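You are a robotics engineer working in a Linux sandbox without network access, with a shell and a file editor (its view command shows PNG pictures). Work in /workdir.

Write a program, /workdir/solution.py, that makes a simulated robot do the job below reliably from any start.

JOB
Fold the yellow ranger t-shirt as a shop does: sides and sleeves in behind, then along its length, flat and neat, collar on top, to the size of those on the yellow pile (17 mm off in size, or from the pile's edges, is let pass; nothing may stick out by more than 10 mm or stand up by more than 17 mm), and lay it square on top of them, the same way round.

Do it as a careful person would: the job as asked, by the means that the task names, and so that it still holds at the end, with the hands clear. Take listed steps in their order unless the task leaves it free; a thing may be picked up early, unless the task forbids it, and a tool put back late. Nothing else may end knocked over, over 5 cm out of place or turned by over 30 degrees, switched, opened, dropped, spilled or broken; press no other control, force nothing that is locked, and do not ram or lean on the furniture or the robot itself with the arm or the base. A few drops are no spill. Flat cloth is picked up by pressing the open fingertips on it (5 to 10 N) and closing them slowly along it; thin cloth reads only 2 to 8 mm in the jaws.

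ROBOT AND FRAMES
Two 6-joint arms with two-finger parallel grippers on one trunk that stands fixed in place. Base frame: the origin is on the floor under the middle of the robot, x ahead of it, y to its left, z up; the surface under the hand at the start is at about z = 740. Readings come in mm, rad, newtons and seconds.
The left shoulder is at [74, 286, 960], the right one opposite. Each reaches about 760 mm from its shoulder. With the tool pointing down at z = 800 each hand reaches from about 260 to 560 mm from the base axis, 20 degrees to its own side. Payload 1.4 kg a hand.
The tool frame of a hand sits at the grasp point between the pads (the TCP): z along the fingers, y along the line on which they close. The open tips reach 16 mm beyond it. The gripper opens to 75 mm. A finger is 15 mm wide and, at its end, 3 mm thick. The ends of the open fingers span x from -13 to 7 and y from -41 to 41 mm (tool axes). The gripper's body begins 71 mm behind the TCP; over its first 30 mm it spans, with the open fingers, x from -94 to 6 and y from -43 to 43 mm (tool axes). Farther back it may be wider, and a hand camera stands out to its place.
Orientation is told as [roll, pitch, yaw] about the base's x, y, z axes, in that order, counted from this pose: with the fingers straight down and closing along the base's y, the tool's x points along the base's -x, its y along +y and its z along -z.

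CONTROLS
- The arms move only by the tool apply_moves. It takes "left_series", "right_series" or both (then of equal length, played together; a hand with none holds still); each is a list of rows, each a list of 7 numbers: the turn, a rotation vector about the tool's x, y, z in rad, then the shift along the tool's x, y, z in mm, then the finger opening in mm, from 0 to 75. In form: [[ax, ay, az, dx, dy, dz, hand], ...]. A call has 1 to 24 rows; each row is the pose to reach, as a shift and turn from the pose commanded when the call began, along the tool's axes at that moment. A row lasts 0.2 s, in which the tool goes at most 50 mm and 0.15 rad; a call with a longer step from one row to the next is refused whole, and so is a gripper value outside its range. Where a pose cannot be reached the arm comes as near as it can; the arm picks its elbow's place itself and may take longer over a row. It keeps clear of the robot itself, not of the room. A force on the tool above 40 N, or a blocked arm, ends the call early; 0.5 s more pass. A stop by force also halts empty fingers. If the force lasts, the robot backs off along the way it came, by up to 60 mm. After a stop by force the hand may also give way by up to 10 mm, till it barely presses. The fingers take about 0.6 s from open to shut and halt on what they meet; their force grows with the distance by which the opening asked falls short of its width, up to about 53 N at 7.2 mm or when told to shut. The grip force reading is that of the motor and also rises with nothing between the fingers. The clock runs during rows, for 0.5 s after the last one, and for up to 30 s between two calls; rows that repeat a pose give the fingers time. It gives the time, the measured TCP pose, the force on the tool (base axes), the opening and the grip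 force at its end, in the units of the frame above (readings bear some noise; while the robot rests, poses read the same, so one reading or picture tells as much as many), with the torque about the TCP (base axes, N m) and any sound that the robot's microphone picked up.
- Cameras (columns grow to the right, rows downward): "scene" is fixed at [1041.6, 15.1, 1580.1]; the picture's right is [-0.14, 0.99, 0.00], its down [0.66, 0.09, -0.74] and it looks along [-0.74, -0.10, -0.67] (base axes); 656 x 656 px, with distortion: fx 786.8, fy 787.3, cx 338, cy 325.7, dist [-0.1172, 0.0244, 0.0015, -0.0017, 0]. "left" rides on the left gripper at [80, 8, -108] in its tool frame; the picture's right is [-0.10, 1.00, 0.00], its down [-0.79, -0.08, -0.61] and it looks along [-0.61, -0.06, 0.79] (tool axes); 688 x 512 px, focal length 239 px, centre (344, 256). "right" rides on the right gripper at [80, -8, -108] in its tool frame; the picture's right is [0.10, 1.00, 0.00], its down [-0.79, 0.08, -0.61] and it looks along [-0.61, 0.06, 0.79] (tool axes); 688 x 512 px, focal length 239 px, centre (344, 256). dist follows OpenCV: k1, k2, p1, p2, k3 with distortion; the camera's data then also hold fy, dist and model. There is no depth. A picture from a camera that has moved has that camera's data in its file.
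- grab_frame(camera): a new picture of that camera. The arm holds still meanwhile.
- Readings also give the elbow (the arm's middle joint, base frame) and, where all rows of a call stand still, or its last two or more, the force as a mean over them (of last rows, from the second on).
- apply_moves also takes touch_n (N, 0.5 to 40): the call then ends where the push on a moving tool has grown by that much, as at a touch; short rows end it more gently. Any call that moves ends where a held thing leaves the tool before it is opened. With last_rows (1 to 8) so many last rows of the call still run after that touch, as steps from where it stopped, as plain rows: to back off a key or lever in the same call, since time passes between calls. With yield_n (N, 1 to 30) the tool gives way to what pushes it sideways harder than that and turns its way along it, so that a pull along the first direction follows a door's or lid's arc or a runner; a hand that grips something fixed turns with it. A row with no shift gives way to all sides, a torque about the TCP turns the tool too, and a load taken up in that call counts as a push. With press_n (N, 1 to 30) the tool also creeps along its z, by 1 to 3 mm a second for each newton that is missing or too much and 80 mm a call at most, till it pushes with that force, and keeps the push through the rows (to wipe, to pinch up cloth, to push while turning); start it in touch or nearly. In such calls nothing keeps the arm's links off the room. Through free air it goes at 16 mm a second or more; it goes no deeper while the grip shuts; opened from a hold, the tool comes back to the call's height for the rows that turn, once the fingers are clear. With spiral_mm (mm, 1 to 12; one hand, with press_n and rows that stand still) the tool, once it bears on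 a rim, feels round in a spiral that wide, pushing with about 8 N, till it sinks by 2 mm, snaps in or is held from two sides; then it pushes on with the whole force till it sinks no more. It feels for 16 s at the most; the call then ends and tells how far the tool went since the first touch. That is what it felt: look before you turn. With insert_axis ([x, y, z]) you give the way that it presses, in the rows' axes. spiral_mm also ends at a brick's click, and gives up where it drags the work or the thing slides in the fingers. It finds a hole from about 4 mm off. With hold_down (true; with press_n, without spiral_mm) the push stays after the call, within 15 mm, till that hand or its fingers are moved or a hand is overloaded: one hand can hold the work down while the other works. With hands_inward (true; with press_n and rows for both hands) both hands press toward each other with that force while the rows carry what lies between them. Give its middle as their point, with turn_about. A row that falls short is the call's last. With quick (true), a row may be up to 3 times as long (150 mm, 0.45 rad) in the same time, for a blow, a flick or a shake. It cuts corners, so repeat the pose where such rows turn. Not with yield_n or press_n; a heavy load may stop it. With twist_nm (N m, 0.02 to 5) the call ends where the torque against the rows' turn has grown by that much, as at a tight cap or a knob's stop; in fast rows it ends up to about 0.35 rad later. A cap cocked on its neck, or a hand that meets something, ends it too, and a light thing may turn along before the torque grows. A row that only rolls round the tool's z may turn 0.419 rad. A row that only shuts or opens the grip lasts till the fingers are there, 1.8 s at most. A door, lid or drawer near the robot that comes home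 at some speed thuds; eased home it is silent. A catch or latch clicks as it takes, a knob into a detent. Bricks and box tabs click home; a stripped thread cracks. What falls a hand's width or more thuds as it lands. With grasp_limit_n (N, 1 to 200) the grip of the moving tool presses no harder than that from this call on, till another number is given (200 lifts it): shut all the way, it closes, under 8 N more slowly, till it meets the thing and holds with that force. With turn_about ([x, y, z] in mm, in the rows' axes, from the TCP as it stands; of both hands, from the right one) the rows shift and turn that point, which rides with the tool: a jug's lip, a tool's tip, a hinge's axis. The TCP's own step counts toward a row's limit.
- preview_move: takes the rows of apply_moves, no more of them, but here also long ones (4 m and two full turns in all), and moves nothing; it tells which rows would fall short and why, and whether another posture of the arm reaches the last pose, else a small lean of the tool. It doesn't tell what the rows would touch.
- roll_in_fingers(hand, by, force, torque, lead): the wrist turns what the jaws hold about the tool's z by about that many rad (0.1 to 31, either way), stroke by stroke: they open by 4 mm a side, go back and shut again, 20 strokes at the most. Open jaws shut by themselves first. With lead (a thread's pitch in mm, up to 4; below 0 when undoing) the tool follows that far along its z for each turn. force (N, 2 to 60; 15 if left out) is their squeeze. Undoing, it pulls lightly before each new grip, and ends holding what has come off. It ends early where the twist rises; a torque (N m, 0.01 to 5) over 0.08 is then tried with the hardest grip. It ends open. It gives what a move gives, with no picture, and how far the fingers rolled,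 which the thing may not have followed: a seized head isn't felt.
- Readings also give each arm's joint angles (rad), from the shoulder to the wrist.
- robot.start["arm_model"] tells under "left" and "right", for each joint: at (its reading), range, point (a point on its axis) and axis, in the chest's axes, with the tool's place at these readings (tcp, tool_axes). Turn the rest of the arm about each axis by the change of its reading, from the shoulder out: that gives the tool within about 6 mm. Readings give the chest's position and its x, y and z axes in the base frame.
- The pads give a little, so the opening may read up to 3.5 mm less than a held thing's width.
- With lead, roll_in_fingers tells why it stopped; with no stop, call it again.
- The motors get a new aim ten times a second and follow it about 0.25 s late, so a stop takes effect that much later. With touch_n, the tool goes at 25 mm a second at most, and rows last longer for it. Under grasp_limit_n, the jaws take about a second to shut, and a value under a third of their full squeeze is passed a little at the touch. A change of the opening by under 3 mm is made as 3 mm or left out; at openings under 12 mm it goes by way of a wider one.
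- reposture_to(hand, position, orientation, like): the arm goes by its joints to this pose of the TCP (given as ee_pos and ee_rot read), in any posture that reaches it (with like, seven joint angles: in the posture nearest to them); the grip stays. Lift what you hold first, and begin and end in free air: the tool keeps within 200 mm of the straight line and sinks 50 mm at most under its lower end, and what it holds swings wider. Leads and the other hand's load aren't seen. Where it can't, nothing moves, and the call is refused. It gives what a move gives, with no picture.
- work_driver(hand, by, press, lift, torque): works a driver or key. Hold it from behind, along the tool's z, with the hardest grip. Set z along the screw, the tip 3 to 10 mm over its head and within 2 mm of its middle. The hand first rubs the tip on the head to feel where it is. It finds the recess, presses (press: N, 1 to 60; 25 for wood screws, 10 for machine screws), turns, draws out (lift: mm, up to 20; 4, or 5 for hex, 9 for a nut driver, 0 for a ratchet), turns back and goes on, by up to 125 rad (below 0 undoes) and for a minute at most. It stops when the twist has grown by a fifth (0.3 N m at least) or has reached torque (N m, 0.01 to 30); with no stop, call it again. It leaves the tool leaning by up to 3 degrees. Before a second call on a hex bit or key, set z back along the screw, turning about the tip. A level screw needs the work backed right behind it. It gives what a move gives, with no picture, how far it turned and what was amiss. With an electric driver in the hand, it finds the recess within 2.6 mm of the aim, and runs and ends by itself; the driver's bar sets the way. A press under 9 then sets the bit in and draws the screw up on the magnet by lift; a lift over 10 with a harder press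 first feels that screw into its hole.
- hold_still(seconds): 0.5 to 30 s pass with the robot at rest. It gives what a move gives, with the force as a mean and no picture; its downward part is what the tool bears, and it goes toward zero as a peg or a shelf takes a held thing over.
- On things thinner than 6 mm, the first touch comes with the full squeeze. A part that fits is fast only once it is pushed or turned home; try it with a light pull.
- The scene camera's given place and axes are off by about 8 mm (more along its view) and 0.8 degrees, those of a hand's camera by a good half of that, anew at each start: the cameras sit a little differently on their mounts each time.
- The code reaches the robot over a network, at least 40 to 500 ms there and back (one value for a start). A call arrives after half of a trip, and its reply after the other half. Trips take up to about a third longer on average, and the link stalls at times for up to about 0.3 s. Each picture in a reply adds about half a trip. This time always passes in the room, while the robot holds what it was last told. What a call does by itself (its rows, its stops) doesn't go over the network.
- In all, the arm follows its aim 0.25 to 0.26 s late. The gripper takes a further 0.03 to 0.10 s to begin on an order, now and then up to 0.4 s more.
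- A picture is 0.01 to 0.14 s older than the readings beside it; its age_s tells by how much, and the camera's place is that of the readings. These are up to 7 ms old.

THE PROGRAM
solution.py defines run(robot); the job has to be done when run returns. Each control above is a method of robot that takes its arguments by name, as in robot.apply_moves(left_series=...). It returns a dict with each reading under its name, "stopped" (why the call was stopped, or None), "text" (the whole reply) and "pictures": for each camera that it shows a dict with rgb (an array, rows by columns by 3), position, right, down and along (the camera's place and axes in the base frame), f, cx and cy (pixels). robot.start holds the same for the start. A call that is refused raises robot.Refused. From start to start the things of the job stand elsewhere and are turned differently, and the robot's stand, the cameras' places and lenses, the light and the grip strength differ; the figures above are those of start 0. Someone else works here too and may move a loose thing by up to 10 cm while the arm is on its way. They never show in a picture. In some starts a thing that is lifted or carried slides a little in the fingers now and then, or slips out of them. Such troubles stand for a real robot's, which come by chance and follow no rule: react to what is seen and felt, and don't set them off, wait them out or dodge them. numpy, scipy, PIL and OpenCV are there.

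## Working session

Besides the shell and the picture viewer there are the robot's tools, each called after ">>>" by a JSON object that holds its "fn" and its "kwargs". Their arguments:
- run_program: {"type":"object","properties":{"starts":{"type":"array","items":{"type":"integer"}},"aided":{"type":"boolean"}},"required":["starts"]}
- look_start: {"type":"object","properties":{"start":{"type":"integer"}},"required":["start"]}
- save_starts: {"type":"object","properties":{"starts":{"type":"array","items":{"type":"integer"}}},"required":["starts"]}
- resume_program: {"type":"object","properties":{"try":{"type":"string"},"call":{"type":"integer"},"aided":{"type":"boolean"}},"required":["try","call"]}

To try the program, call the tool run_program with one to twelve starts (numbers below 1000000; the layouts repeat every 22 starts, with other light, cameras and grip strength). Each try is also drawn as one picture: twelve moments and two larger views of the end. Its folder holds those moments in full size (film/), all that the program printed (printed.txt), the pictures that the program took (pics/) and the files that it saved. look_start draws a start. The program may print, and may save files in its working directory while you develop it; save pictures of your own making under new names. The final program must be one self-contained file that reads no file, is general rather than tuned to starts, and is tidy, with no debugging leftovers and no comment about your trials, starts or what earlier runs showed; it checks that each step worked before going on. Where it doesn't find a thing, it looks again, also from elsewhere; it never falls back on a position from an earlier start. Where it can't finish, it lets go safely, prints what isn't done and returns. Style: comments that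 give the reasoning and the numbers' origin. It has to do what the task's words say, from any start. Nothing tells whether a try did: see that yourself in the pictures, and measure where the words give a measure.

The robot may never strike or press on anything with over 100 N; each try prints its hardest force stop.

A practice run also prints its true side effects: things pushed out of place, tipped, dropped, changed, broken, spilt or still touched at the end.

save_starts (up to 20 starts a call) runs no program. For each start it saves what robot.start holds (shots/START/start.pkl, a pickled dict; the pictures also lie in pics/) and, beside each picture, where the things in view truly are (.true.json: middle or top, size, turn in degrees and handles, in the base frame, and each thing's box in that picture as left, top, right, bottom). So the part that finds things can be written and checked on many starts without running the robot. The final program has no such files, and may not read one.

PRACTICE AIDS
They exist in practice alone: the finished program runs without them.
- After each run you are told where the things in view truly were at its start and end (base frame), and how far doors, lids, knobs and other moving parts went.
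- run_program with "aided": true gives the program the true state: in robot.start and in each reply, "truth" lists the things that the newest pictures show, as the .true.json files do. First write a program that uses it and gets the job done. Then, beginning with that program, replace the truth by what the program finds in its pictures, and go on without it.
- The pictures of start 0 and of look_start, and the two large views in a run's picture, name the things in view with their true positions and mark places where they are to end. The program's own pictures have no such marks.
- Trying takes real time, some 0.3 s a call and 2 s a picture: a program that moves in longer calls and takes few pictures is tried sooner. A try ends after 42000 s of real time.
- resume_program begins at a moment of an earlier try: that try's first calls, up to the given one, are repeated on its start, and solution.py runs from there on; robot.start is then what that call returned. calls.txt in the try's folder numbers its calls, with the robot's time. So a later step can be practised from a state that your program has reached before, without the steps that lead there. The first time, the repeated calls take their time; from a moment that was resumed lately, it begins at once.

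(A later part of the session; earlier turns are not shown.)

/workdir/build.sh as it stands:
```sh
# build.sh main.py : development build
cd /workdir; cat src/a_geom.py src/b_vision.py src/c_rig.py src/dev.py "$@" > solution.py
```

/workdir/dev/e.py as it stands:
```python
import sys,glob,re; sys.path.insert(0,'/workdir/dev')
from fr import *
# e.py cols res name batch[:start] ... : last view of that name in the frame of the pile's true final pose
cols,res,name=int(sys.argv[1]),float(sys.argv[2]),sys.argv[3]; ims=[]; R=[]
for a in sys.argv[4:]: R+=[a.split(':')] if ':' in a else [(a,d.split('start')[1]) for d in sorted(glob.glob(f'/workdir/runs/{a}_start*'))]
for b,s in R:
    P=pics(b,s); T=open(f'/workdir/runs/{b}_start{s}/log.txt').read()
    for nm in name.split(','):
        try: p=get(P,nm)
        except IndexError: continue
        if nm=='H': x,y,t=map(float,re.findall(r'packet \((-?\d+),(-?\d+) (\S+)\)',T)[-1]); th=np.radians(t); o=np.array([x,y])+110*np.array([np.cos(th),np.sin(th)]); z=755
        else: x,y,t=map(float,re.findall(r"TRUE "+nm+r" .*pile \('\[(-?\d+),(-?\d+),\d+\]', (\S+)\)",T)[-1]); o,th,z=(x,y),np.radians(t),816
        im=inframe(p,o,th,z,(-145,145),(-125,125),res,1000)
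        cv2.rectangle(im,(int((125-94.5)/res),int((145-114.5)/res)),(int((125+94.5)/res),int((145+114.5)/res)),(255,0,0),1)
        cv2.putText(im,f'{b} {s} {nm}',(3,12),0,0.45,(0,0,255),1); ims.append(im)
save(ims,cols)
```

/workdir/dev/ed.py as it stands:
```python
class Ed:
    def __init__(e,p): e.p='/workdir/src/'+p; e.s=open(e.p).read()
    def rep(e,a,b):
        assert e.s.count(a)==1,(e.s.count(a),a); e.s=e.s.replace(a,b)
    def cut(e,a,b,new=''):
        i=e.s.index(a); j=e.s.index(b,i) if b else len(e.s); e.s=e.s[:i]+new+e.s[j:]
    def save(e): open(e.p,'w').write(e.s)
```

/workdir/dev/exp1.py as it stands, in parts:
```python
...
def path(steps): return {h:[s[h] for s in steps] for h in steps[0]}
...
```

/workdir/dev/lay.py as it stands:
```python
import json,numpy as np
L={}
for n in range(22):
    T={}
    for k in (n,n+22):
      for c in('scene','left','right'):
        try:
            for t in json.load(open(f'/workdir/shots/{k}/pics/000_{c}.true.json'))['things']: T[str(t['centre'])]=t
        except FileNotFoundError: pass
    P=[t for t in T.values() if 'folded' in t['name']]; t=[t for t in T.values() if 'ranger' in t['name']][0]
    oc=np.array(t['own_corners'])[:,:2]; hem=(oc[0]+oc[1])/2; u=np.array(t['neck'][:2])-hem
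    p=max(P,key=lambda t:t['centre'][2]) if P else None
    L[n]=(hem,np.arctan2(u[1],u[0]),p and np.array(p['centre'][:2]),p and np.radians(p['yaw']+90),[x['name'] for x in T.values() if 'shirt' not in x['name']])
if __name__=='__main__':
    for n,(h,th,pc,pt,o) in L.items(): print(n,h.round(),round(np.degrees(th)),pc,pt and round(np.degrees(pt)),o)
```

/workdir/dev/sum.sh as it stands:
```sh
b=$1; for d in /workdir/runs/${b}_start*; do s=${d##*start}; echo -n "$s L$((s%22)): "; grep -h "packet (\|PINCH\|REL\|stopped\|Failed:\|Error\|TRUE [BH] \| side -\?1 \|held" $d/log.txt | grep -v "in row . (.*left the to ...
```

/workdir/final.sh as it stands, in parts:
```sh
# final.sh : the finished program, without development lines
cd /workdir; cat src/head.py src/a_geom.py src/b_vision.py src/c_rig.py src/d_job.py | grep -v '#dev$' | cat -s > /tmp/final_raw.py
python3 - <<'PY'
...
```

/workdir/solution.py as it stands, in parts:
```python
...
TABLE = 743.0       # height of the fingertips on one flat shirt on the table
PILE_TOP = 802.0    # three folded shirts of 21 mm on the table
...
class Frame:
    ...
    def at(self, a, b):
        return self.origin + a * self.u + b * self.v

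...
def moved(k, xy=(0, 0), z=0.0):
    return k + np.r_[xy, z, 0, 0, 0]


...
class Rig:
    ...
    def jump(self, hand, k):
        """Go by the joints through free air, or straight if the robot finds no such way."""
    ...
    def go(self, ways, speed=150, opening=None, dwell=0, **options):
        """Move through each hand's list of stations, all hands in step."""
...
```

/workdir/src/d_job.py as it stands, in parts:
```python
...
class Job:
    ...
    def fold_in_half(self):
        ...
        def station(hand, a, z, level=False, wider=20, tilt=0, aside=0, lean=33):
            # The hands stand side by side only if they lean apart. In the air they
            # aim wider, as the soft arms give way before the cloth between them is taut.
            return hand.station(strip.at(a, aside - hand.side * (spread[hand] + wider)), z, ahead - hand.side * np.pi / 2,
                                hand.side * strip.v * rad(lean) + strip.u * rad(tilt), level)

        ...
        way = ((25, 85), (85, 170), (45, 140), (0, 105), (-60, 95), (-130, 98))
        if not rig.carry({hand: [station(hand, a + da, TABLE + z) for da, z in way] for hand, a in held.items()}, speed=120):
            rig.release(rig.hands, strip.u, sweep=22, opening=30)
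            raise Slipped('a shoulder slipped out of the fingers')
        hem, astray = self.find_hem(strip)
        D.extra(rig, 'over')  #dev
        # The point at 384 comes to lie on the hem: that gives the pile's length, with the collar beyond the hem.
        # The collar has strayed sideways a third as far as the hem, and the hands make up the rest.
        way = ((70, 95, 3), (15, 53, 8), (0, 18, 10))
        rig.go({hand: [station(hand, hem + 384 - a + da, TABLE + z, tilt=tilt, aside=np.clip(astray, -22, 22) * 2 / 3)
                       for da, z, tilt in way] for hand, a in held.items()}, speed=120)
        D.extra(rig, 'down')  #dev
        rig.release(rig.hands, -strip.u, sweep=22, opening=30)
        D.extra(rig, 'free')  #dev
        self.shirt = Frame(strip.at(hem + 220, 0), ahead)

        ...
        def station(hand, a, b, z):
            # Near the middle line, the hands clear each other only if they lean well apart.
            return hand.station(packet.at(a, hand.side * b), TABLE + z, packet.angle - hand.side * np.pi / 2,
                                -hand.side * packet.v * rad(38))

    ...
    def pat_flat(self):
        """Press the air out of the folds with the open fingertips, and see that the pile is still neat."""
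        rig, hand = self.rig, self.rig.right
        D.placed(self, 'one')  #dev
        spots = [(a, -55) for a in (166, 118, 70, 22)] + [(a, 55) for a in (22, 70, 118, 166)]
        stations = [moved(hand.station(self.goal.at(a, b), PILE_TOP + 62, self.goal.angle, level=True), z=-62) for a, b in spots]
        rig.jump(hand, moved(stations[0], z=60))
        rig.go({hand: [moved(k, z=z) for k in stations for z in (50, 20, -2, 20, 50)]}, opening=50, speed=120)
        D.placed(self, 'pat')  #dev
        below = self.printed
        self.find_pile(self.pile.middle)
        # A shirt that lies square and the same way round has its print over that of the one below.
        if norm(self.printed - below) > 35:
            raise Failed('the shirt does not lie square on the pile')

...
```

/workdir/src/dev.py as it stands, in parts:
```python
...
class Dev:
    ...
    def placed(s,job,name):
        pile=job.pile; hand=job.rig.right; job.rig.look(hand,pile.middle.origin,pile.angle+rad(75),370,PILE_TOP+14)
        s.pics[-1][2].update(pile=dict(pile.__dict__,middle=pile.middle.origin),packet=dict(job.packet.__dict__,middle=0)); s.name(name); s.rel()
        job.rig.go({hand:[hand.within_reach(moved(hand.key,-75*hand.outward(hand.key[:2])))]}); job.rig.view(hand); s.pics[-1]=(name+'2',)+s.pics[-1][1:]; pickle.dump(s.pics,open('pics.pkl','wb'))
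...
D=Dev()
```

View /workdir/dev/m.png

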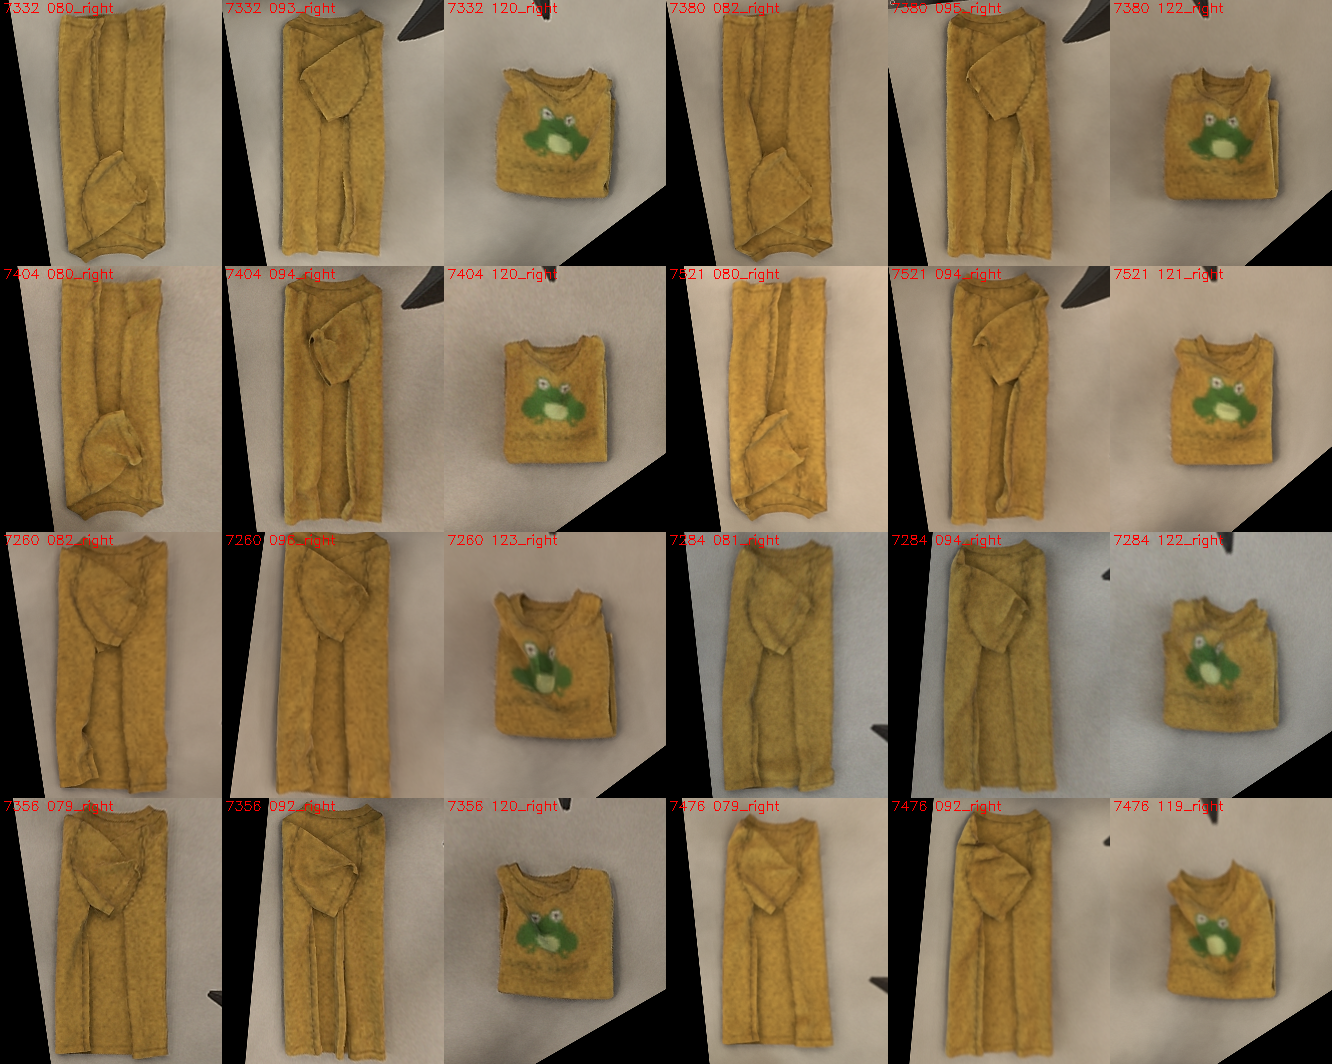

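```bash
cd /workdir; cat > /tmp/p.py <<'EOF'
import sys; sys.path.insert(0,'/workdir/dev')
from ed import Ed
e=Ed('d_job.py')
e.rep("""        way = ((70, 95, 3), (15, 53, 8), (0, 18, 10))
        rig.go({hand: [station(hand, hem + 384 - a + da, TABLE + z, tilt=tilt, aside=np.clip(astray, -22, 22) * 2 / 3)
""","""        # The first crease runs some 10 mm further in at the shoulder than at the hem; both sides share that.
        aside = np.clip(astray, -22, 22) * 2 / 3 - 6 * self.side
        way = ((70, 95, 3), (15, 53, 8), (0, 18, 10))
        rig.go({hand: [station(hand, hem + 384 - a + da, TABLE + z, tilt=tilt, aside=aside)
""")
e.cut("        spots = [(a, -55)","        below = self.printed","""        # The first round goes along the side folds, the second fills the gaps that it leaves.
        for places, b in ((166, 118, 70, 22), 55), ((160, 130, 94, 46), 32):
            spots = [(a, -b) for a in places] + [(a, b) for a in places[::-1]]
            stations = [moved(hand.station(self.goal.at(*spot), PILE_TOP + 62, self.goal.angle, level=True), z=-62)
                        for spot in spots]
            rig.jump(hand, moved(stations[0], z=60))
            rig.go({hand: [moved(k, z=z) for k in stations for z in (50, 20, -2, 20, 50)]}, opening=50, speed=120)
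            D.placed(self, 'pat' if b < 50 else 'first')  #dev
""")
e.save()
EOF
python3 /tmp/p.py; bash build.sh src/d_job.py; echo "VARS={'G':['','','','','l','r']}" >> solution.py; timeout 500 python3 dev/fake.py 6 10 19 20; sed -n '/def pat_flat/,/def put_pile/p' src/d_job.py
```

```text
The shirt lies folded on the pile.
-- 6 t 259 []
The shirt lies folded on the pile.
-- 10 t 259 []
The shirt lies folded on the pile.
-- 19 t 261 ['38. r -0.11 s [ 716. -167.  782.] [-5. 40. -3.]']
The shirt lies folded on the pile.
-- 20 t 261 []
    def pat_flat(self):
        """Press the air out of the folds with the open fingertips, and see that the pile is still neat."""
        rig, hand = self.rig, self.rig.right
        D.placed(self, 'one')  #dev
        # The first round goes along the side folds, the second fills the gaps that it leaves.
        for places, b in ((166, 118, 70, 22), 55), ((160, 130, 94, 46), 32):
            spots = [(a, -b) for a in places] + [(a, b) for a in places[::-1]]
            stations = [moved(hand.station(self.goal.at(*spot), PILE_TOP + 62, self.goal.angle, level=True), z=-62)
                        for spot in spots]
            rig.jump(hand, moved(stations[0], z=60))
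            rig.go({hand: [moved(k, z=z) for k in stations for z in (50, 20, -2, 20, 50)]}, opening=50, speed=120)
            D.placed(self, 'pat' if b < 50 else 'first')  #dev
        below = self.printed
        self.find_pile(self.pile.middle)
        # A shirt that lies square and the same way round has its print over that of the one below.
        if norm(self.printed - below) > 35:
            raise Failed('the shirt does not lie square on the pile')

    def put_pile_back(self):
```

>>> {"fn": "run_program", "kwargs": {"starts": [7530,7556,7580,7609,7621,7654,7673,7698,7713,7729,7788,7815], "aided": true}}

```text
start 7530: the program ran to its end; ended at 272 s after 187 calls; force stops 0; side effects: none; picture: runs/061_start7530/film.png
truly, at the start (base frame, mm): yellow ranger t-shirt middle [406.0, 2.0, 742.0], its own corners (two of the hem, then the upper outer ends) [[170.0, 161.0, 742.0], [180.0, -172.0, 742.0], [529.0, -247.0, 743.0], [513.0, 258.0, 743.0]], the middle of its top edge [609.0, 8.0, 742.0], 100% lying open; folded yellow t-shirt middle [380.0, -442.0, 792.0], turned -113.0 degrees; folded yellow t-shirt middle [387.0, -446.0, 771.0], turned -112.0 degrees; folded yellow t-shirt middle [383.0, -437.0, 750.0], turned -114.0 degrees
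truly, at the end (base frame, mm): yellow ranger t-shirt middle [368.0, -437.0, 813.0], its own corners (two of the hem, then the upper outer ends) [[447.0, -450.0, 813.0], [420.0, -504.0, 809.0], [433.0, -424.0, 820.0], [364.0, -428.0, 807.0]], the middle of its top edge [481.0, -479.0, 804.0], 30% lying open; folded yellow t-shirt middle [378.0, -441.0, 750.0], turned -114.0 degrees
The shirt lies folded on the pile.

start 7556: the program ran to its end; ended at 266 s after 187 calls; force stops 0; side effects: none; picture: runs/061_start7556/film.png
truly, at the start (base frame, mm): yellow ranger t-shirt middle [539.0, -111.0, 742.0], its own corners (two of the hem, then the upper outer ends) [[341.0, 94.0, 742.0], [282.0, -234.0, 742.0], [607.0, -380.0, 743.0], [697.0, 117.0, 743.0]], the middle of its top edge [739.0, -147.0, 742.0], 100% lying open; folded yellow t-shirt middle [392.0, -473.0, 792.0], turned -105.0 degrees; folded yellow t-shirt middle [400.0, -482.0, 771.0], turned -104.0 degrees; folded yellow t-shirt middle [395.0, -473.0, 750.0], turned -107.0 degrees
truly, at the end (base frame, mm): yellow ranger t-shirt middle [381.0, -466.0, 813.0], its own corners (two of the hem, then the upper outer ends) [[458.0, -455.0, 812.0], [445.0, -516.0, 809.0], [442.0, -431.0, 816.0], [405.0, -504.0, 809.0]], the middle of its top edge [496.0, -505.0, 804.0], 30% lying open; folded yellow t-shirt middle [393.0, -467.0, 792.0], turned -106.0 degrees; folded yellow t-shirt middle [401.0, -474.0, 771.0], turned -105.0 degrees; folded yellow t-shirt middle [396.0, -469.0, 750.0], turned -106.0 degrees
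The shirt lies folded on the pile.

start 7580: the program ran to its end; ended at 267 s after 187 calls; force stops 0; side effects: none; picture: runs/061_start7580/film.png
truly, at the start (base frame, mm): yellow ranger t-shirt middle [429.0, 111.0, 742.0], its own corners (two of the hem, then the upper outer ends) [[207.0, 289.0, 742.0], [189.0, -43.0, 742.0], [530.0, -147.0, 743.0], [557.0, 356.0, 743.0]], the middle of its top edge [632.0, 100.0, 742.0], 100% lying open; folded yellow t-shirt middle [442.0, -366.0, 792.0], turned -95.0 degrees; folded yellow t-shirt middle [452.0, -372.0, 771.0], turned -94.0 degrees; folded yellow t-shirt middle [446.0, -368.0, 750.0], turned -96.0 degrees
truly, at the end (base frame, mm): yellow ranger t-shirt middle [435.0, -365.0, 814.0], its own corners (two of the hem, then the upper outer ends) [[516.0, -343.0, 811.0], [504.0, -405.0, 812.0], [485.0, -321.0, 818.0], [455.0, -383.0, 807.0]], the middle of its top edge [548.0, -375.0, 804.0], 28% lying open; folded yellow t-shirt middle [444.0, -368.0, 792.0], turned -95.0 degrees; folded yellow t-shirt middle [454.0, -372.0, 771.0], turned -94.0 degrees; folded yellow t-shirt middle [448.0, -372.0, 750.0], turned -96.0 degrees
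The shirt lies folded on the pile.

start 7609: the program ran to its end; ended at 276 s after 187 calls; force stops 0; side effects: none; picture: runs/061_start7609/film.png
truly, at the start (base frame, mm): yellow ranger t-shirt middle [541.0, -52.0, 742.0], its own corners (two of the hem, then the upper outer ends) [[324.0, 134.0, 742.0], [296.0, -198.0, 742.0], [634.0, -313.0, 743.0], [676.0, 190.0, 743.0]], the middle of its top edge [743.0, -69.0, 742.0], 100% lying open; folded yellow t-shirt middle [500.0, -491.0, 792.0], turned -122.0 degrees; folded yellow t-shirt middle [505.0, -494.0, 771.0], turned -121.0 degrees; folded yellow t-shirt middle [503.0, -487.0, 750.0], turned -123.0 degrees
truly, at the end (base frame, mm): yellow ranger t-shirt middle [484.0, -471.0, 814.0], its own corners (two of the hem, then the upper outer ends) [[533.0, -502.0, 810.0], [533.0, -523.0, 808.0], [553.0, -446.0, 821.0], [491.0, -542.0, 821.0]], the middle of its top edge [590.0, -540.0, 804.0], 28% lying open; folded yellow t-shirt middle [500.0, -478.0, 792.0], turned -122.0 degrees; folded yellow t-shirt middle [506.0, -479.0, 771.0], turned -122.0 degrees; folded yellow t-shirt middle [503.0, -471.0, 750.0], turned -120.0 degrees
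The shirt lies folded on the pile.

start 7621: the program ran to its end; ended at 279 s after 208 calls; force stops 0; side effects: none; picture: runs/061_start7621/film.png
truly, at the start (base frame, mm): yellow ranger t-shirt middle [489.0, -21.0, 742.0], its own corners (two of the hem, then the upper outer ends) [[314.0, 205.0, 742.0], [220.0, -115.0, 742.0], [527.0, -295.0, 743.0], [670.0, 189.0, 743.0]], the middle of its top edge [683.0, -78.0, 742.0], 100% lying open; folded yellow t-shirt middle [500.0, -495.0, 792.0], turned -112.0 degrees; folded yellow t-shirt middle [507.0, -500.0, 771.0], turned -111.0 degrees; folded yellow t-shirt middle [503.0, -491.0, 750.0], turned -114.0 degrees
truly, at the end (base frame, mm): yellow ranger t-shirt middle [493.0, -477.0, 814.0], its own corners (two of the hem, then the upper outer ends) [[570.0, -471.0, 810.0], [544.0, -531.0, 810.0], [552.0, -460.0, 828.0], [522.0, -413.0, 815.0]], the middle of its top edge [595.0, -525.0, 804.0], 29% lying open; folded yellow t-shirt middle [503.0, -492.0, 792.0], turned -114.0 degrees; folded yellow t-shirt middle [511.0, -493.0, 771.0], turned -113.0 degrees; folded yellow t-shirt middle [506.0, -488.0, 750.0], turned -113.0 degrees
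The shirt lies folded on the pile.

start 7654: the program ran to its end; ended at 291 s after 198 calls; force stops 0; side effects: none; picture: runs/061_start7654/film.png
truly, at the start (base frame, mm): yellow ranger t-shirt middle [492.0, -115.0, 742.0], its own corners (two of the hem, then the upper outer ends) [[210.0, -67.0, 742.0], [356.0, -366.0, 742.0], [705.0, -292.0, 743.0], [485.0, 162.0, 743.0]], the middle of its top edge [674.0, -27.0, 742.0], 100% lying open; folded yellow t-shirt middle [494.0, -552.0, 792.0], turned -103.0 degrees; folded yellow t-shirt middle [503.0, -563.0, 771.0], turned -102.0 degrees; folded yellow t-shirt middle [498.0, -554.0, 750.0], turned -105.0 degrees
truly, at the end (base frame, mm): yellow ranger t-shirt middle [470.0, -551.0, 813.0], its own corners (two of the hem, then the upper outer ends) [[543.0, -547.0, 810.0], [511.0, -612.0, 813.0], [538.0, -533.0, 813.0], [506.0, -618.0, 821.0]], the middle of its top edge [577.0, -599.0, 804.0], 29% lying open; folded yellow t-shirt middle [487.0, -550.0, 792.0], turned -106.0 degrees; folded yellow t-shirt middle [497.0, -556.0, 771.0], turned -106.0 degrees; folded yellow t-shirt middle [491.0, -553.0, 750.0], turned -106.0 degrees
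The shirt lies folded on the pile.

start 7673: the program ran to its end; ended at 310 s after 187 calls; force stops 0; side effects: none; picture: runs/061_start7673/film.png
truly, at the start (base frame, mm): yellow ranger t-shirt middle [453.0, 7.0, 742.0], its own corners (two of the hem, then the upper outer ends) [[234.0, 190.0, 742.0], [210.0, -142.0, 742.0], [549.0, -253.0, 743.0], [586.0, 251.0, 743.0]], the middle of its top edge [655.0, -7.0, 742.0], 100% lying open; folded yellow t-shirt middle [420.0, -480.0, 792.0], turned -77.0 degrees; folded yellow t-shirt middle [431.0, -476.0, 771.0], turned -76.0 degrees; folded yellow t-shirt middle [424.0, -470.0, 750.0], turned -78.0 degrees
truly, at the end (base frame, mm): yellow ranger t-shirt middle [402.0, -483.0, 813.0], its own corners (two of the hem, then the upper outer ends) [[460.0, -442.0, 811.0], [483.0, -505.0, 809.0], [443.0, -430.0, 817.0], [452.0, -496.0, 807.0]], the middle of its top edge [519.0, -473.0, 804.0], 31% lying open; folded yellow t-shirt middle [418.0, -474.0, 750.0], turned -80.0 degrees
The shirt lies folded on the pile.

start 7698: the program ran to its end; ended at 307 s after 186 calls; force stops 0; side effects: none; picture: runs/061_start7698/film.png
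truly, at the start (base frame, mm): yellow ranger t-shirt middle [492.0, -115.0, 742.0], its own corners (two of the hem, then the upper outer ends) [[210.0, -67.0, 742.0], [356.0, -366.0, 742.0], [705.0, -292.0, 743.0], [485.0, 162.0, 743.0]], the middle of its top edge [674.0, -27.0, 742.0], 100% lying open; folded yellow t-shirt middle [494.0, -552.0, 792.0], turned -103.0 degrees; folded yellow t-shirt middle [503.0, -563.0, 771.0], turned -102.0 degrees; folded yellow t-shirt middle [498.0, -554.0, 750.0], turned -105.0 degrees
truly, at the end (base frame, mm): yellow ranger t-shirt middle [469.0, -550.0, 813.0], its own corners (two of the hem, then the upper outer ends) [[550.0, -545.0, 809.0], [519.0, -623.0, 812.0], [507.0, -536.0, 808.0], [496.0, -606.0, 818.0]], the middle of its top edge [579.0, -600.0, 804.0], 31% lying open; folded yellow t-shirt middle [495.0, -557.0, 771.0], turned -105.0 degrees; folded yellow t-shirt middle [488.0, -554.0, 750.0], turned -105.0 degrees
The shirt lies folded on the pile.

start 7713: the program ran to its end; ended at 279 s after 186 calls; force stops 0; side effects: none; picture: runs/061_start7713/film.png
truly, at the start (base frame, mm): yellow ranger t-shirt middle [496.0, 13.0, 742.0], its own corners (two of the hem, then the upper outer ends) [[237.0, 132.0, 742.0], [301.0, -195.0, 742.0], [657.0, -213.0, 743.0], [560.0, 283.0, 743.0]], the middle of its top edge [695.0, 52.0, 742.0], 100% lying open; folded yellow t-shirt middle [450.0, -385.0, 792.0], turned -91.0 degrees; folded yellow t-shirt middle [461.0, -387.0, 771.0], turned -90.0 degrees; folded yellow t-shirt middle [454.0, -383.0, 750.0], turned -93.0 degrees
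truly, at the end (base frame, mm): yellow ranger t-shirt middle [436.0, -384.0, 813.0], its own corners (two of the hem, then the upper outer ends) [[520.0, -348.0, 807.0], [504.0, -424.0, 813.0], [439.0, -435.0, 812.0], [493.0, -419.0, 822.0]], the middle of its top edge [554.0, -397.0, 804.0], 30% lying open; folded yellow t-shirt middle [446.0, -385.0, 792.0], turned -93.0 degrees; folded yellow t-shirt middle [456.0, -388.0, 771.0], turned -91.0 degrees; folded yellow t-shirt middle [450.0, -388.0, 750.0], turned -94.0 degrees
The shirt lies folded on the pile.

start 7729: the program ran to its end; ended at 265 s after 186 calls; force stops 0; side effects: none; picture: runs/061_start7729/film.png
truly, at the start (base frame, mm): yellow ranger t-shirt middle [519.0, -52.0, 742.0], its own corners (two of the hem, then the upper outer ends) [[252.0, 50.0, 742.0], [338.0, -272.0, 742.0], [694.0, -266.0, 743.0], [565.0, 222.0, 743.0]], the middle of its top edge [715.0, 0.0, 742.0], 100% lying open; folded yellow t-shirt middle [412.0, -484.0, 792.0], turned -102.0 degrees; folded yellow t-shirt middle [421.0, -495.0, 771.0], turned -101.0 degrees; folded yellow t-shirt middle [416.0, -487.0, 750.0], turned -103.0 degrees
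truly, at the end (base frame, mm): yellow ranger t-shirt middle [397.0, -481.0, 813.0], its own corners (two of the hem, then the upper outer ends) [[479.0, -460.0, 807.0], [448.0, -534.0, 814.0], [456.0, -464.0, 808.0], [438.0, -524.0, 822.0]], the middle of its top edge [511.0, -508.0, 804.0], 31% lying open; folded yellow t-shirt middle [411.0, -485.0, 792.0], turned -103.0 degrees; folded yellow t-shirt middle [420.0, -494.0, 771.0], turned -102.0 degrees; folded yellow t-shirt middle [415.0, -489.0, 750.0], turned -104.0 degrees
The shirt lies folded on the pile.

start 7788: the program ran to its end; ended at 290 s after 195 calls; force stops 0; side effects: none; picture: runs/061_start7788/film.png
truly, at the start (base frame, mm): yellow ranger t-shirt middle [431.0, -85.0, 742.0], its own corners (two of the hem, then the upper outer ends) [[186.0, 62.0, 742.0], [214.0, -270.0, 742.0], [566.0, -327.0, 743.0], [524.0, 176.0, 743.0]], the middle of its top edge [633.0, -68.0, 742.0], 100% lying open; folded yellow t-shirt middle [354.0, -588.0, 792.0], turned -120.0 degrees; folded yellow t-shirt middle [359.0, -590.0, 771.0], turned -119.0 degrees; folded yellow t-shirt middle [356.0, -583.0, 750.0], turned -122.0 degrees
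truly, at the end (base frame, mm): yellow ranger t-shirt middle [342.0, -583.0, 814.0], its own corners (two of the hem, then the upper outer ends) [[409.0, -598.0, 808.0], [368.0, -629.0, 811.0], [412.0, -589.0, 812.0], [356.0, -659.0, 821.0]], the middle of its top edge [428.0, -627.0, 804.0], 29% lying open
The shirt lies folded on the pile.

start 7815: the program ran to its end; ended at 281 s after 205 calls; force stops 0; side effects: none; picture: runs/061_start7815/film.png
truly, at the start (base frame, mm): yellow ranger t-shirt middle [450.0, -26.0, 742.0], its own corners (two of the hem, then the upper outer ends) [[257.0, 183.0, 742.0], [190.0, -143.0, 742.0], [512.0, -297.0, 743.0], [613.0, 198.0, 743.0]], the middle of its top edge [649.0, -67.0, 742.0], 100% lying open
truly, at the end (base frame, mm): yellow ranger t-shirt middle [327.0, -516.0, 813.0], its own corners (two of the hem, then the upper outer ends) [[386.0, -453.0, 810.0], [408.0, -532.0, 807.0], [360.0, -455.0, 819.0], [374.0, -528.0, 807.0]], the middle of its top edge [440.0, -495.0, 807.0], 29% lying open; folded yellow t-shirt middle [346.0, -519.0, 792.0], turned -77.0 degrees; folded yellow t-shirt middle [355.0, -504.0, 771.0], turned -76.0 degrees; folded yellow t-shirt middle [347.0, -502.0, 750.0], turned -78.0 degrees
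The shirt lies folded on the pile.
```

```bash
cd /workdir; bash dev/sum.sh 061 2>&1 | head -100; cat /tmp/sd2.py
```

```text
7530 L6: s-1;l3.8;r4.4;held 3.6 4.0;l2.9;r3.1;B767;l3.1;r3.6;pk -93];pk -98];H774;r5.9;l5.2;held 5.2 5.9; REL nose [2 4] neck [220 10] turn -1.8 size 209 190 top 836.0; REL nose [1 3] neck [221 11] turn -1.3 size 212 190 top 832.0;
7556 L10: s-1;l3.4;r3.6;held 3.4 3.5;l2.3;r3.2;B768;l2.5;r4.4;pk -92];pk -94];H771;r6.8;l6.1;held 5.0 6.7; REL nose [2 -3] neck [219 -10] turn -0.8 size 210 187 top 837.0; REL nose [1 -2] neck [220 -9] turn -0.7 size 212 187 top 831.0;
7580 L12: s-1;l3.4;r4.0;held 3.4 3.9;l2.9;r2.7;B768;l3.4;r4.3;pk -94];pk -97];H770;r7.0;l6.5;held 6.3 6.9; REL nose [3 2] neck [215 2] turn 0.7 size 205 186 top 836.0; REL nose [2 2] neck [215 2] turn 1.0 size 206 185 top 832.0;
7609 L19: s-1;l3.0;r4.1;held 2.6 4.1;l3.3;r3.0;B768;l4.1;r4.1;pk -86];pk -88];H775;r7.4;l6.3;held 5.9 7.0; REL nose [-7 -3] neck [219 -4] turn 0.2 size 221 169 top 839.0; REL nose [-8 -3] neck [220 -5] turn 0.1 size 222 169 top 834.0;
7621 L9: s-1;l3.6;r3.9;held 3.6 3.9;l2.2;r2.4;B764;l0.0;r4.1;l2.7;pk -92];pk -97];H776;r6.7;l7.1;l8.4;held 8.3 6.6; REL nose [2 10] neck [204 10] turn 2.2 size 200 185 top 839.0; REL nose [1 10] neck [207 7] turn 1.6 size 209 184 top 836.0;
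7654 L20: s1;r3.0;l3.5;held 3.0 3.5;r3.2;l2.7;B785;l3.4;r3.5;pk -89];pk -95];H782;r6.2;r7.7;l6.6;held 6.6 7.2; REL nose [-1 0] neck [206 -20] turn -2.9 size 191 189 top 844.0; REL nose [-3 1] neck [211 -21] turn -3.5 size 196 190 top 830.0;
7673 L17: s-1;l3.7;r4.1;held 3.4 3.7;l2.7;r2.7;B766;l3.1;r4.4;pk -93];pk -100];H775;r7.1;l6.5;held 6.1 7.1; REL nose [3 6] neck [215 -12] turn -2.1 size 211 194 top 835.0; REL nose [2 7] neck [217 -12] turn -1.9 size 212 195 top 831.0;
7698 L20: s1;r4.2;l3.8;held 4.0 3.6;r2.7;l2.9;B782;l4.8;r4.2;pk -88];pk -97];H776;r6.9;l6.5;held 6.3 6.7; REL nose [-2 5] neck [212 -20] turn -3.9 size 209 185 top 839.0; REL nose [-3 5] neck [214 -21] turn -4.5 size 211 186 top 831.0;
7713 L13: s1;r3.7;l4.0;held 3.7 4.0;r2.2;l2.8;B769;l3.1;r3.7;pk -95];pk -97];H773;r6.5;l6.8;held 6.8 6.2; REL nose [6 2] neck [219 -8] turn 0.0 size 201 191 top 836.0; REL nose [5 1] neck [219 -8] turn 0.1 size 205 192 top 833.0;
7729 L7: s1;r3.1;l3.9;held 3.1 3.9;r2.3;l2.7;B774;l3.5;r4.3;pk -92];pk -98];H779;r6.2;l6.6;held 6.6 5.5; REL nose [-1 5] neck [212 -1] turn 1.4 size 207 187 top 840.0; REL nose [-4 5] neck [213 0] turn 0.2 size 206 192 top 835.0;
7788 L0: s1;r3.4;l3.8;held 3.2 3.8;r3.5;l2.4;B769;l4.2;r0.0;r3.8;pk -90];pk -94];H773;r6.9;l6.6;held 6.6 6.4; REL nose [-8 3] neck [194 8] turn -1.8 size 211 181 top 840.0; REL nose [-9 2] neck [193 8] turn -1.5 size 213 181 top 834.0;
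7815 L5: s-1;l3.4;r4.6;held 3.4 4.4;l2.9;r2.7;B765;l2.1;r3.4;pk -96];pk -98];H772;r6.3;l5.1;l7.2;held 7.2 6.1; REL nose [-3 8] neck [205 4] turn 0.7 size 200 193 top 841.0; REL nose [-4 8] neck [208 4] turn -0.1 size 209 189 top 831.0;
import sys,glob,re; sys.path.insert(0,'/workdir/dev')
from fr import *
ims={1:[],-1:[]}
for d in sorted(glob.glob('/workdir/runs/05[78]_start*')):
    T=open(d+'/log.txt').read()
    if 'TRUE H ' not in T: continue
    P=pickle.load(open(d+'/pics.pkl','rb')); i=[k for k,x in enumerate(P) if x[0]=='H'][0]; side=int(re.search(r' side (-?1) ',T)[1])
    x,y,t=map(float,re.findall(r'packet \((-?\d+),(-?\d+) (\S+)\)',T[:T.index('TRUE H ')])[-1]); th=np.radians(t); o=np.array([x,y]); v=np.array([-np.sin(th),np.cos(th)])
    l=inframe(P[i-1][2],o,th,752,(60,235),(60,125),0.75,1000); r=inframe(P[i][2],o,th,752,(60,235),(-125,-60),0.75,1000)
    im=cv2.convertScaleAbs(np.hstack([l,r]),alpha=1.25); cb=[int((np.array(P[k][2]['position'][:2])-o)@v) for k in(i-1,i)]
    g=re.findall(r'SIDE (.) (\S+)',T); cv2.putText(im,f'{d[-4:]} s{side} {cb}',(3,12),0,0.42,(0,0,255),1); cv2.putText(im,' '.join(a+b for a,b in g[:3]),(3,225),0,0.42,(255,0,0),1); ims[side].append(im)
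save(ims[1]+ims[-1],7)
```

```bash
cd /workdir; ls; ls tries 2>/dev/null | tail -30; wc -l src/*.py | tail -30; cat final.sh build.sh
```

```text
build.sh
callno.sh
dev
final.sh
pics
res.sh
runs
shots
solution.py
src
start0
   412 src/d_job_026.py
   458 src/d_job_027.py
   452 src/d_job_028.py
   452 src/d_job_032.py
   458 src/d_job_035.py
   446 src/d_job_037.py
   447 src/d_job_038.py
   459 src/d_job_040.py
   474 src/d_job_041.py
   466 src/d_job_043.py
   585 src/d_job_044.py
   592 src/d_job_045.py
   611 src/d_job_046.py
   616 src/d_job_047.py
   635 src/d_job_048.py
   664 src/d_job_056.py
   675 src/d_job_057.py
   683 src/d_job_059.py
   106 src/dev.py
  1329 src/final_048.py
  1364 src/final_059.py
     9 src/head.py
    96 src/hybrid.py
    43 src/lab.py
    16 src/look_test.py
    14 src/prev_test.py
     8 src/probe.py
   458 src/push_test.py
   454 src/stiff_test.py
 16400 total
# final.sh : the finished program, without development lines
cd /workdir; cat src/head.py src/a_geom.py src/b_vision.py src/c_rig.py src/d_job.py | grep -v '#dev$' | cat -s > /tmp/final_raw.py
python3 - <<'PY'
import re
s=open('/tmp/final_raw.py').read()
s=re.sub(r'\n\n+(?=(def |class |# -----))','\n\n\n',s)
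s=re.sub(r'(# -----[^\n]*\n(?:#[^\n]*\n)*)\n\n',r'\1\n',s)
# two blank lines between the end of a definition and constants that follow it
s=re.sub(r'(\n    [^\n]*\n)\n(?=[A-Z#])',r'\1\n\n',s)
open('/workdir/solution.py','w').write(s.rstrip()+'\n')
PY
# build.sh main.py : development build
cd /workdir; cat src/a_geom.py src/b_vision.py src/c_rig.py src/dev.py "$@" > solution.py
```

```bash
cd /workdir; python3 dev/e.py 4 0.75 pat 061; for d in runs/061_*; do echo $d; grep -h "TRUE one\|TRUE first\|TRUE pat" $d/log.txt | cut -c1-260; done | head -60
```

```text
runs/061_start7530
222.3 w1698 TRUE one top 836.0 c [396,-295,814] own [[472,-269,813],[472,-329,810],[446,-253,822],[387,-289,807]] neck [513,-280,804] hd 2.2 sides [202,192,215,189] cor [[301,-398],[503,-388],[507,-196],[292,-209]] pile ('[405,-298,792]', 4.0)
240.8 w1823 TRUE first top 832.0 c [396,-295,813] own [[471,-269,813],[472,-329,810],[446,-252,820],[387,-289,807]] neck [514,-279,804] hd 2.6 sides [207,190,216,189] cor [[300,-398],[507,-386],[507,-196],[291,-209]] pile ('[405,-298,792]', 4.0)
257.4 w1944 TRUE pat top 832.0 c [395,-295,813] own [[471,-269,813],[472,-329,809],[446,-253,820],[387,-289,807]] neck [514,-279,804] hd 2.7 sides [207,190,216,189] cor [[300,-398],[507,-386],[506,-196],[290,-209]] pile ('[405,-298,792]', 4.0)
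runs/061_start7556
216.3 w1788 TRUE one top 837.0 c [386,-328,814] own [[450,-284,812],[466,-343,809],[424,-271,816],[425,-351,809]] neck [505,-311,804] hd 11.2 sides [210,186,210,187] cor [[309,-441],[515,-400],[479,-217],[272,-257]] pile ('[397,-324,792]', 12.0)
234.4 w1922 TRUE first top 831.0 c [386,-329,813] own [[449,-283,812],[466,-343,809],[424,-270,816],[425,-351,809]] neck [505,-310,804] hd 11.3 sides [212,186,212,186] cor [[308,-440],[517,-399],[479,-216],[271,-257]] pile ('[397,-324,792]', 12.0)
251.0 w2034 TRUE pat top 831.0 c [386,-329,813] own [[449,-283,812],[466,-343,809],[423,-270,816],[425,-351,809]] neck [505,-310,804] hd 11.3 sides [212,186,212,186] cor [[308,-440],[517,-399],[479,-216],[271,-257]] pile ('[397,-324,792]', 12.0)
runs/061_start7580
219.2 w1726 TRUE one top 836.0 c [433,-283,815] own [[510,-248,811],[508,-310,811],[475,-232,818],[456,-297,807]] neck [546,-273,804] hd 5.7 sides [210,184,198,187] cor [[341,-385],[550,-362],[527,-179],[329,-198]] pile ('[443,-284,792]', 5.0)
237.2 w1844 TRUE first top 833.0 c [433,-283,814] own [[510,-247,811],[508,-310,812],[475,-231,818],[456,-297,807]] neck [546,-273,804] hd 6.0 sides [212,183,199,187] cor [[341,-385],[552,-361],[527,-179],[328,-198]] pile ('[443,-284,792]', 5.0)
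253.6 w1948 TRUE pat top 832.0 c [433,-283,814] own [[509,-247,811],[508,-311,812],[475,-231,818],[456,-297,807]] neck [546,-273,804] hd 6.0 sides [212,183,199,187] cor [[341,-385],[552,-361],[527,-179],[328,-198]] pile ('[443,-284,792]', 5.0)
runs/061_start7609
224.3 w1859 TRUE one top 839.0 c [496,-250,816] own [[553,-241,810],[567,-255,808],[530,-186,823],[549,-296,822]] neck [619,-229,804] hd 10.2 sides [215,171,226,165] cor [[413,-348],[626,-313],[601,-143],[379,-186]] pile ('[512,-244,792]', 10.0)
242.5 w2004 TRUE first top 834.0 c [496,-251,815] own [[553,-241,810],[567,-255,808],[530,-186,822],[549,-297,823]] neck [619,-230,804] hd 10.0 sides [216,173,227,164] cor [[412,-348],[626,-315],[601,-143],[378,-187]] pile ('[512,-244,792]', 10.0)
259.0 w2137 TRUE pat top 834.0 c [496,-250,814] own [[553,-241,810],[567,-255,808],[530,-185,820],[549,-298,821]] neck [620,-230,804] hd 10.1 sides [216,174,228,164] cor [[412,-348],[626,-315],[602,-142],[378,-187]] pile ('[512,-244,792]', 10.0)
runs/061_start7621
230.5 w2174 TRUE one top 839.0 c [489,-253,816] own [[555,-211,810],[560,-276,810],[533,-212,832],[484,-186,817]] neck [598,-246,804] hd 5.2 sides [211,188,187,183] cor [[397,-350],[608,-331],[582,-144],[396,-167]] pile ('[506,-261,792]', 3.0)
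247.9 w2273 TRUE first top 837.0 c [489,-253,815] own [[555,-211,809],[560,-277,810],[534,-212,830],[484,-185,817]] neck [599,-247,804] hd 4.1 sides [210,193,191,183] cor [[395,-350],[605,-337],[586,-144],[396,-167]] pile ('[506,-261,792]', 3.0)
263.8 w2350 TRUE pat top 836.0 c [490,-253,814] own [[557,-212,809],[560,-277,810],[535,-211,827],[486,-182,816]] neck [602,-249,804] hd 4.6 sides [217,185,199,183] cor [[395,-350],[612,-330],[594,-145],[396,-167]] pile ('[506,-261,792]', 3.0)
runs/061_start7654
240.3 w2063 TRUE one top 844.0 c [450,-312,815] own [[512,-274,811],[514,-346,815],[501,-265,814],[513,-353,825]] neck [561,-304,804] hd 9.1 sides [180,191,201,187] cor [[376,-416],[555,-394],[531,-204],[332,-234]] pile ('[464,-304,792]', 12.0)
258.2 w2199 TRUE first top 839.0 c [449,-312,814] own [[512,-274,810],[515,-347,813],[500,-264,814],[514,-355,821]] neck [564,-304,804] hd 8.4 sides [186,192,206,186] cor [[373,-415],[558,-394],[536,-203],[332,-233]] pile ('[464,-304,792]', 12.0)
274.8 w2302 TRUE pat top 830.0 c [449,-313,813] own [[512,-274,810],[514,-347,813],[500,-264,813],[513,-355,821]] neck [566,-304,804] hd 8.5 sides [185,192,206,188] cor [[373,-417],[557,-394],[536,-203],[332,-233]] pile ('[464,-304,792]', 12.0)
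runs/061_start7673
253.4 w2039 TRUE one top 835.0 c [368,-320,814] own [[424,-276,811],[450,-337,809],[405,-265,817],[419,-330,807]] neck [483,-304,804] hd 12.9 sides [215,196,205,191] cor [[292,-435],[503,-389],[454,-199],[254,-247]] pile ('[379,-319,792]', 15.0)
273.6 w2160 TRUE first top 831.0 c [368,-320,813] own [[423,-275,811],[450,-337,809],[405,-265,818],[419,-330,807]] neck [483,-303,804] hd 13.0 sides [218,195,206,192] cor [[291,-435],[504,-388],[453,-199],[252,-246]] pile ('[379,-319,792]', 15.0)
291.9 w2245 TRUE pat top 831.0 c [368,-320,813] own [[423,-275,811],[450,-337,809],[405,-265,817],[419,-330,807]] neck [484,-303,804] hd 13.1 sides [218,196,206,192] cor [[291,-435],[504,-388],[453,-198],[252,-246]] pile ('[379,-319,792]', 15.0)
runs/061_start7698
250.4 w1915 TRUE one top 839.0 c [469,-281,814] own [[538,-238,808],[549,-320,813],[496,-252,808],[519,-316,820]] neck [587,-273,804] hd 9.1 sides [198,174,220,195] cor [[394,-392],[588,-350],[571,-176],[352,-201]] pile ('[484,-276,792]', 13.0)
270.0 w2085 TRUE first top 833.0 c [469,-282,813] own [[538,-239,809],[548,-322,812],[496,-252,808],[519,-317,817]] neck [588,-273,804] hd 8.6 sides [198,176,222,195] cor [[392,-392],[587,-353],[572,-177],[351,-201]] pile ('[484,-276,792]', 13.0)
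288.0 w2205 TRUE pat top 831.0 c [469,-282,812] own [[538,-239,809],[548,-322,812],[496,-251,808],[519,-318,818]] neck [589,-273,804] hd 8.5 sides [197,176,224,195] cor [[393,-392],[587,-353],[574,-177],[351,-201]] pile ('[484,-276,792]', 13.0)
runs/061_start7713
227.7 w1905 TRUE one top 836.0 c [438,-301,814] own [[513,-249,807],[512,-327,813],[450,-350,812],[500,-324,823]] neck [555,-291,804] hd 9.0 sides [207,188,195,194] cor [[354,-412],[558,-375],[525,-189],[332,-219]] pile ('[447,-300,792]', 9.0)
246.7 w2043 TRUE first top 833.0 c [438,-301,813] own [[513,-249,807],[512,-327,813],[450,-350,812],[500,-324,822]] neck [555,-291,804] hd 9.2 sides [211,188,197,194] cor [[354,-412],[562,-374],[527,-189],[332,-219]] pile ('[447,-300,792]', 9.0)
264.3 w2143 TRUE pat top 833.0 c [438,-301,813] own [[513,-249,807],[512,-327,813],[450,-350,812],[500,-324,822]] neck [555,-291,804] hd 9.1 sides [212,189,197,195] cor [[353,-413],[562,-375],[527,-189],[332,-219]] pile ('[447,-300,792]', 9.0)
runs/061_start7729
214.7 w1745 TRUE one top 840.0 c [407,-321,814] own [[477,-276,807],[472,-355,815],[457,-287,808],[459,-349,823]] neck [522,-311,804] hd 7.4 sides [215,186,197,188] cor [[315,-423],[528,-391],[500,-207],[304,-235]] pile ('[421,-321,792]', 6.0)
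233.2 w1875 TRUE first top 835.0 c [406,-321,813] own [[477,-275,806],[472,-355,814],[457,-286,808],[459,-349,822]] neck [522,-310,804] hd 7.4 sides [216,185,203,188] cor [[314,-423],[528,-391],[502,-207],[300,-235]] pile ('[421,-321,792]', 6.0)
249.9 w1983 TRUE pat top 835.0 c [406,-321,813] own [[477,-275,806],[472,-355,814],[457,-286,808],[459,-349,822]] neck [522,-310,804] hd 6.2 sides [207,194,203,188] cor [[314,-423],[520,-401],[501,-207],[299,-235]] pile ('[421,-321,792]', 6.0)
runs/061_start7788
237.5 w1900 TRUE one top 840.0 c [377,-309,815] own [[440,-283,808],[424,-330,812],[437,-274,812],[432,-363,825]] neck [472,-294,804] hd 2.2 sides [201,184,220,177] cor [[278,-403],[479,-397],[484,-213],[264,-226]] pile ('[390,-308,792]', 4.0)
255.9 w2042 TRUE first top 834.0 c [376,-309,814] own [[439,-283,808],[424,-331,811],[436,-273,812],[433,-363,823]] neck [472,-293,804] hd 2.6 sides [203,183,222,178] cor [[278,-404],[481,-396],[484,-213],[262,-226]] pile ('[390,-308,792]', 4.0)
272.7 w2155 TRUE pat top 834.0 c [376,-309,814] own [[439,-283,808],[424,-331,811],[436,-273,812],[432,-363,821]] neck [471,-294,804] hd 2.5 sides [202,183,223,178] cor [[278,-404],[480,-396],[485,-213],[262,-226]] pile ('[390,-308,792]', 4.0)
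runs/061_start7815
223.1 w1874 TRUE one top 841.0 c [327,-336,814] own [[398,-290,811],[401,-373,804],[373,-287,825],[369,-360,807]] neck [438,-344,805] hd -0.3 sides [205,192,195,194] cor [[227,-434],[432,-433],[429,-241],[234,-240]] pile ('[344,-346,792]', -1.0)
241.1 w2002 TRUE first top 833.0 c [327,-336,813] own [[398,-290,810],[401,-373,806],[374,-287,824],[369,-360,807]] neck [439,-344,807] hd -1.2 sides [212,183,205,194] cor [[225,-434],[437,-432],[439,-249],[234,-240]] pile ('[344,-346,792]', -1.0)
257.6 w2109 TRUE pat top 831.0 c [327,-336,813] own [[399,-290,810],[401,-372,807],[374,-286,817],[369,-360,807]] neck [441,-344,806] hd -1.1 sides [212,183,206,194] cor [[225,-434],[437,-431],[440,-248],[234,-240]] pile ('[344,-346,792]', -1.0)
```

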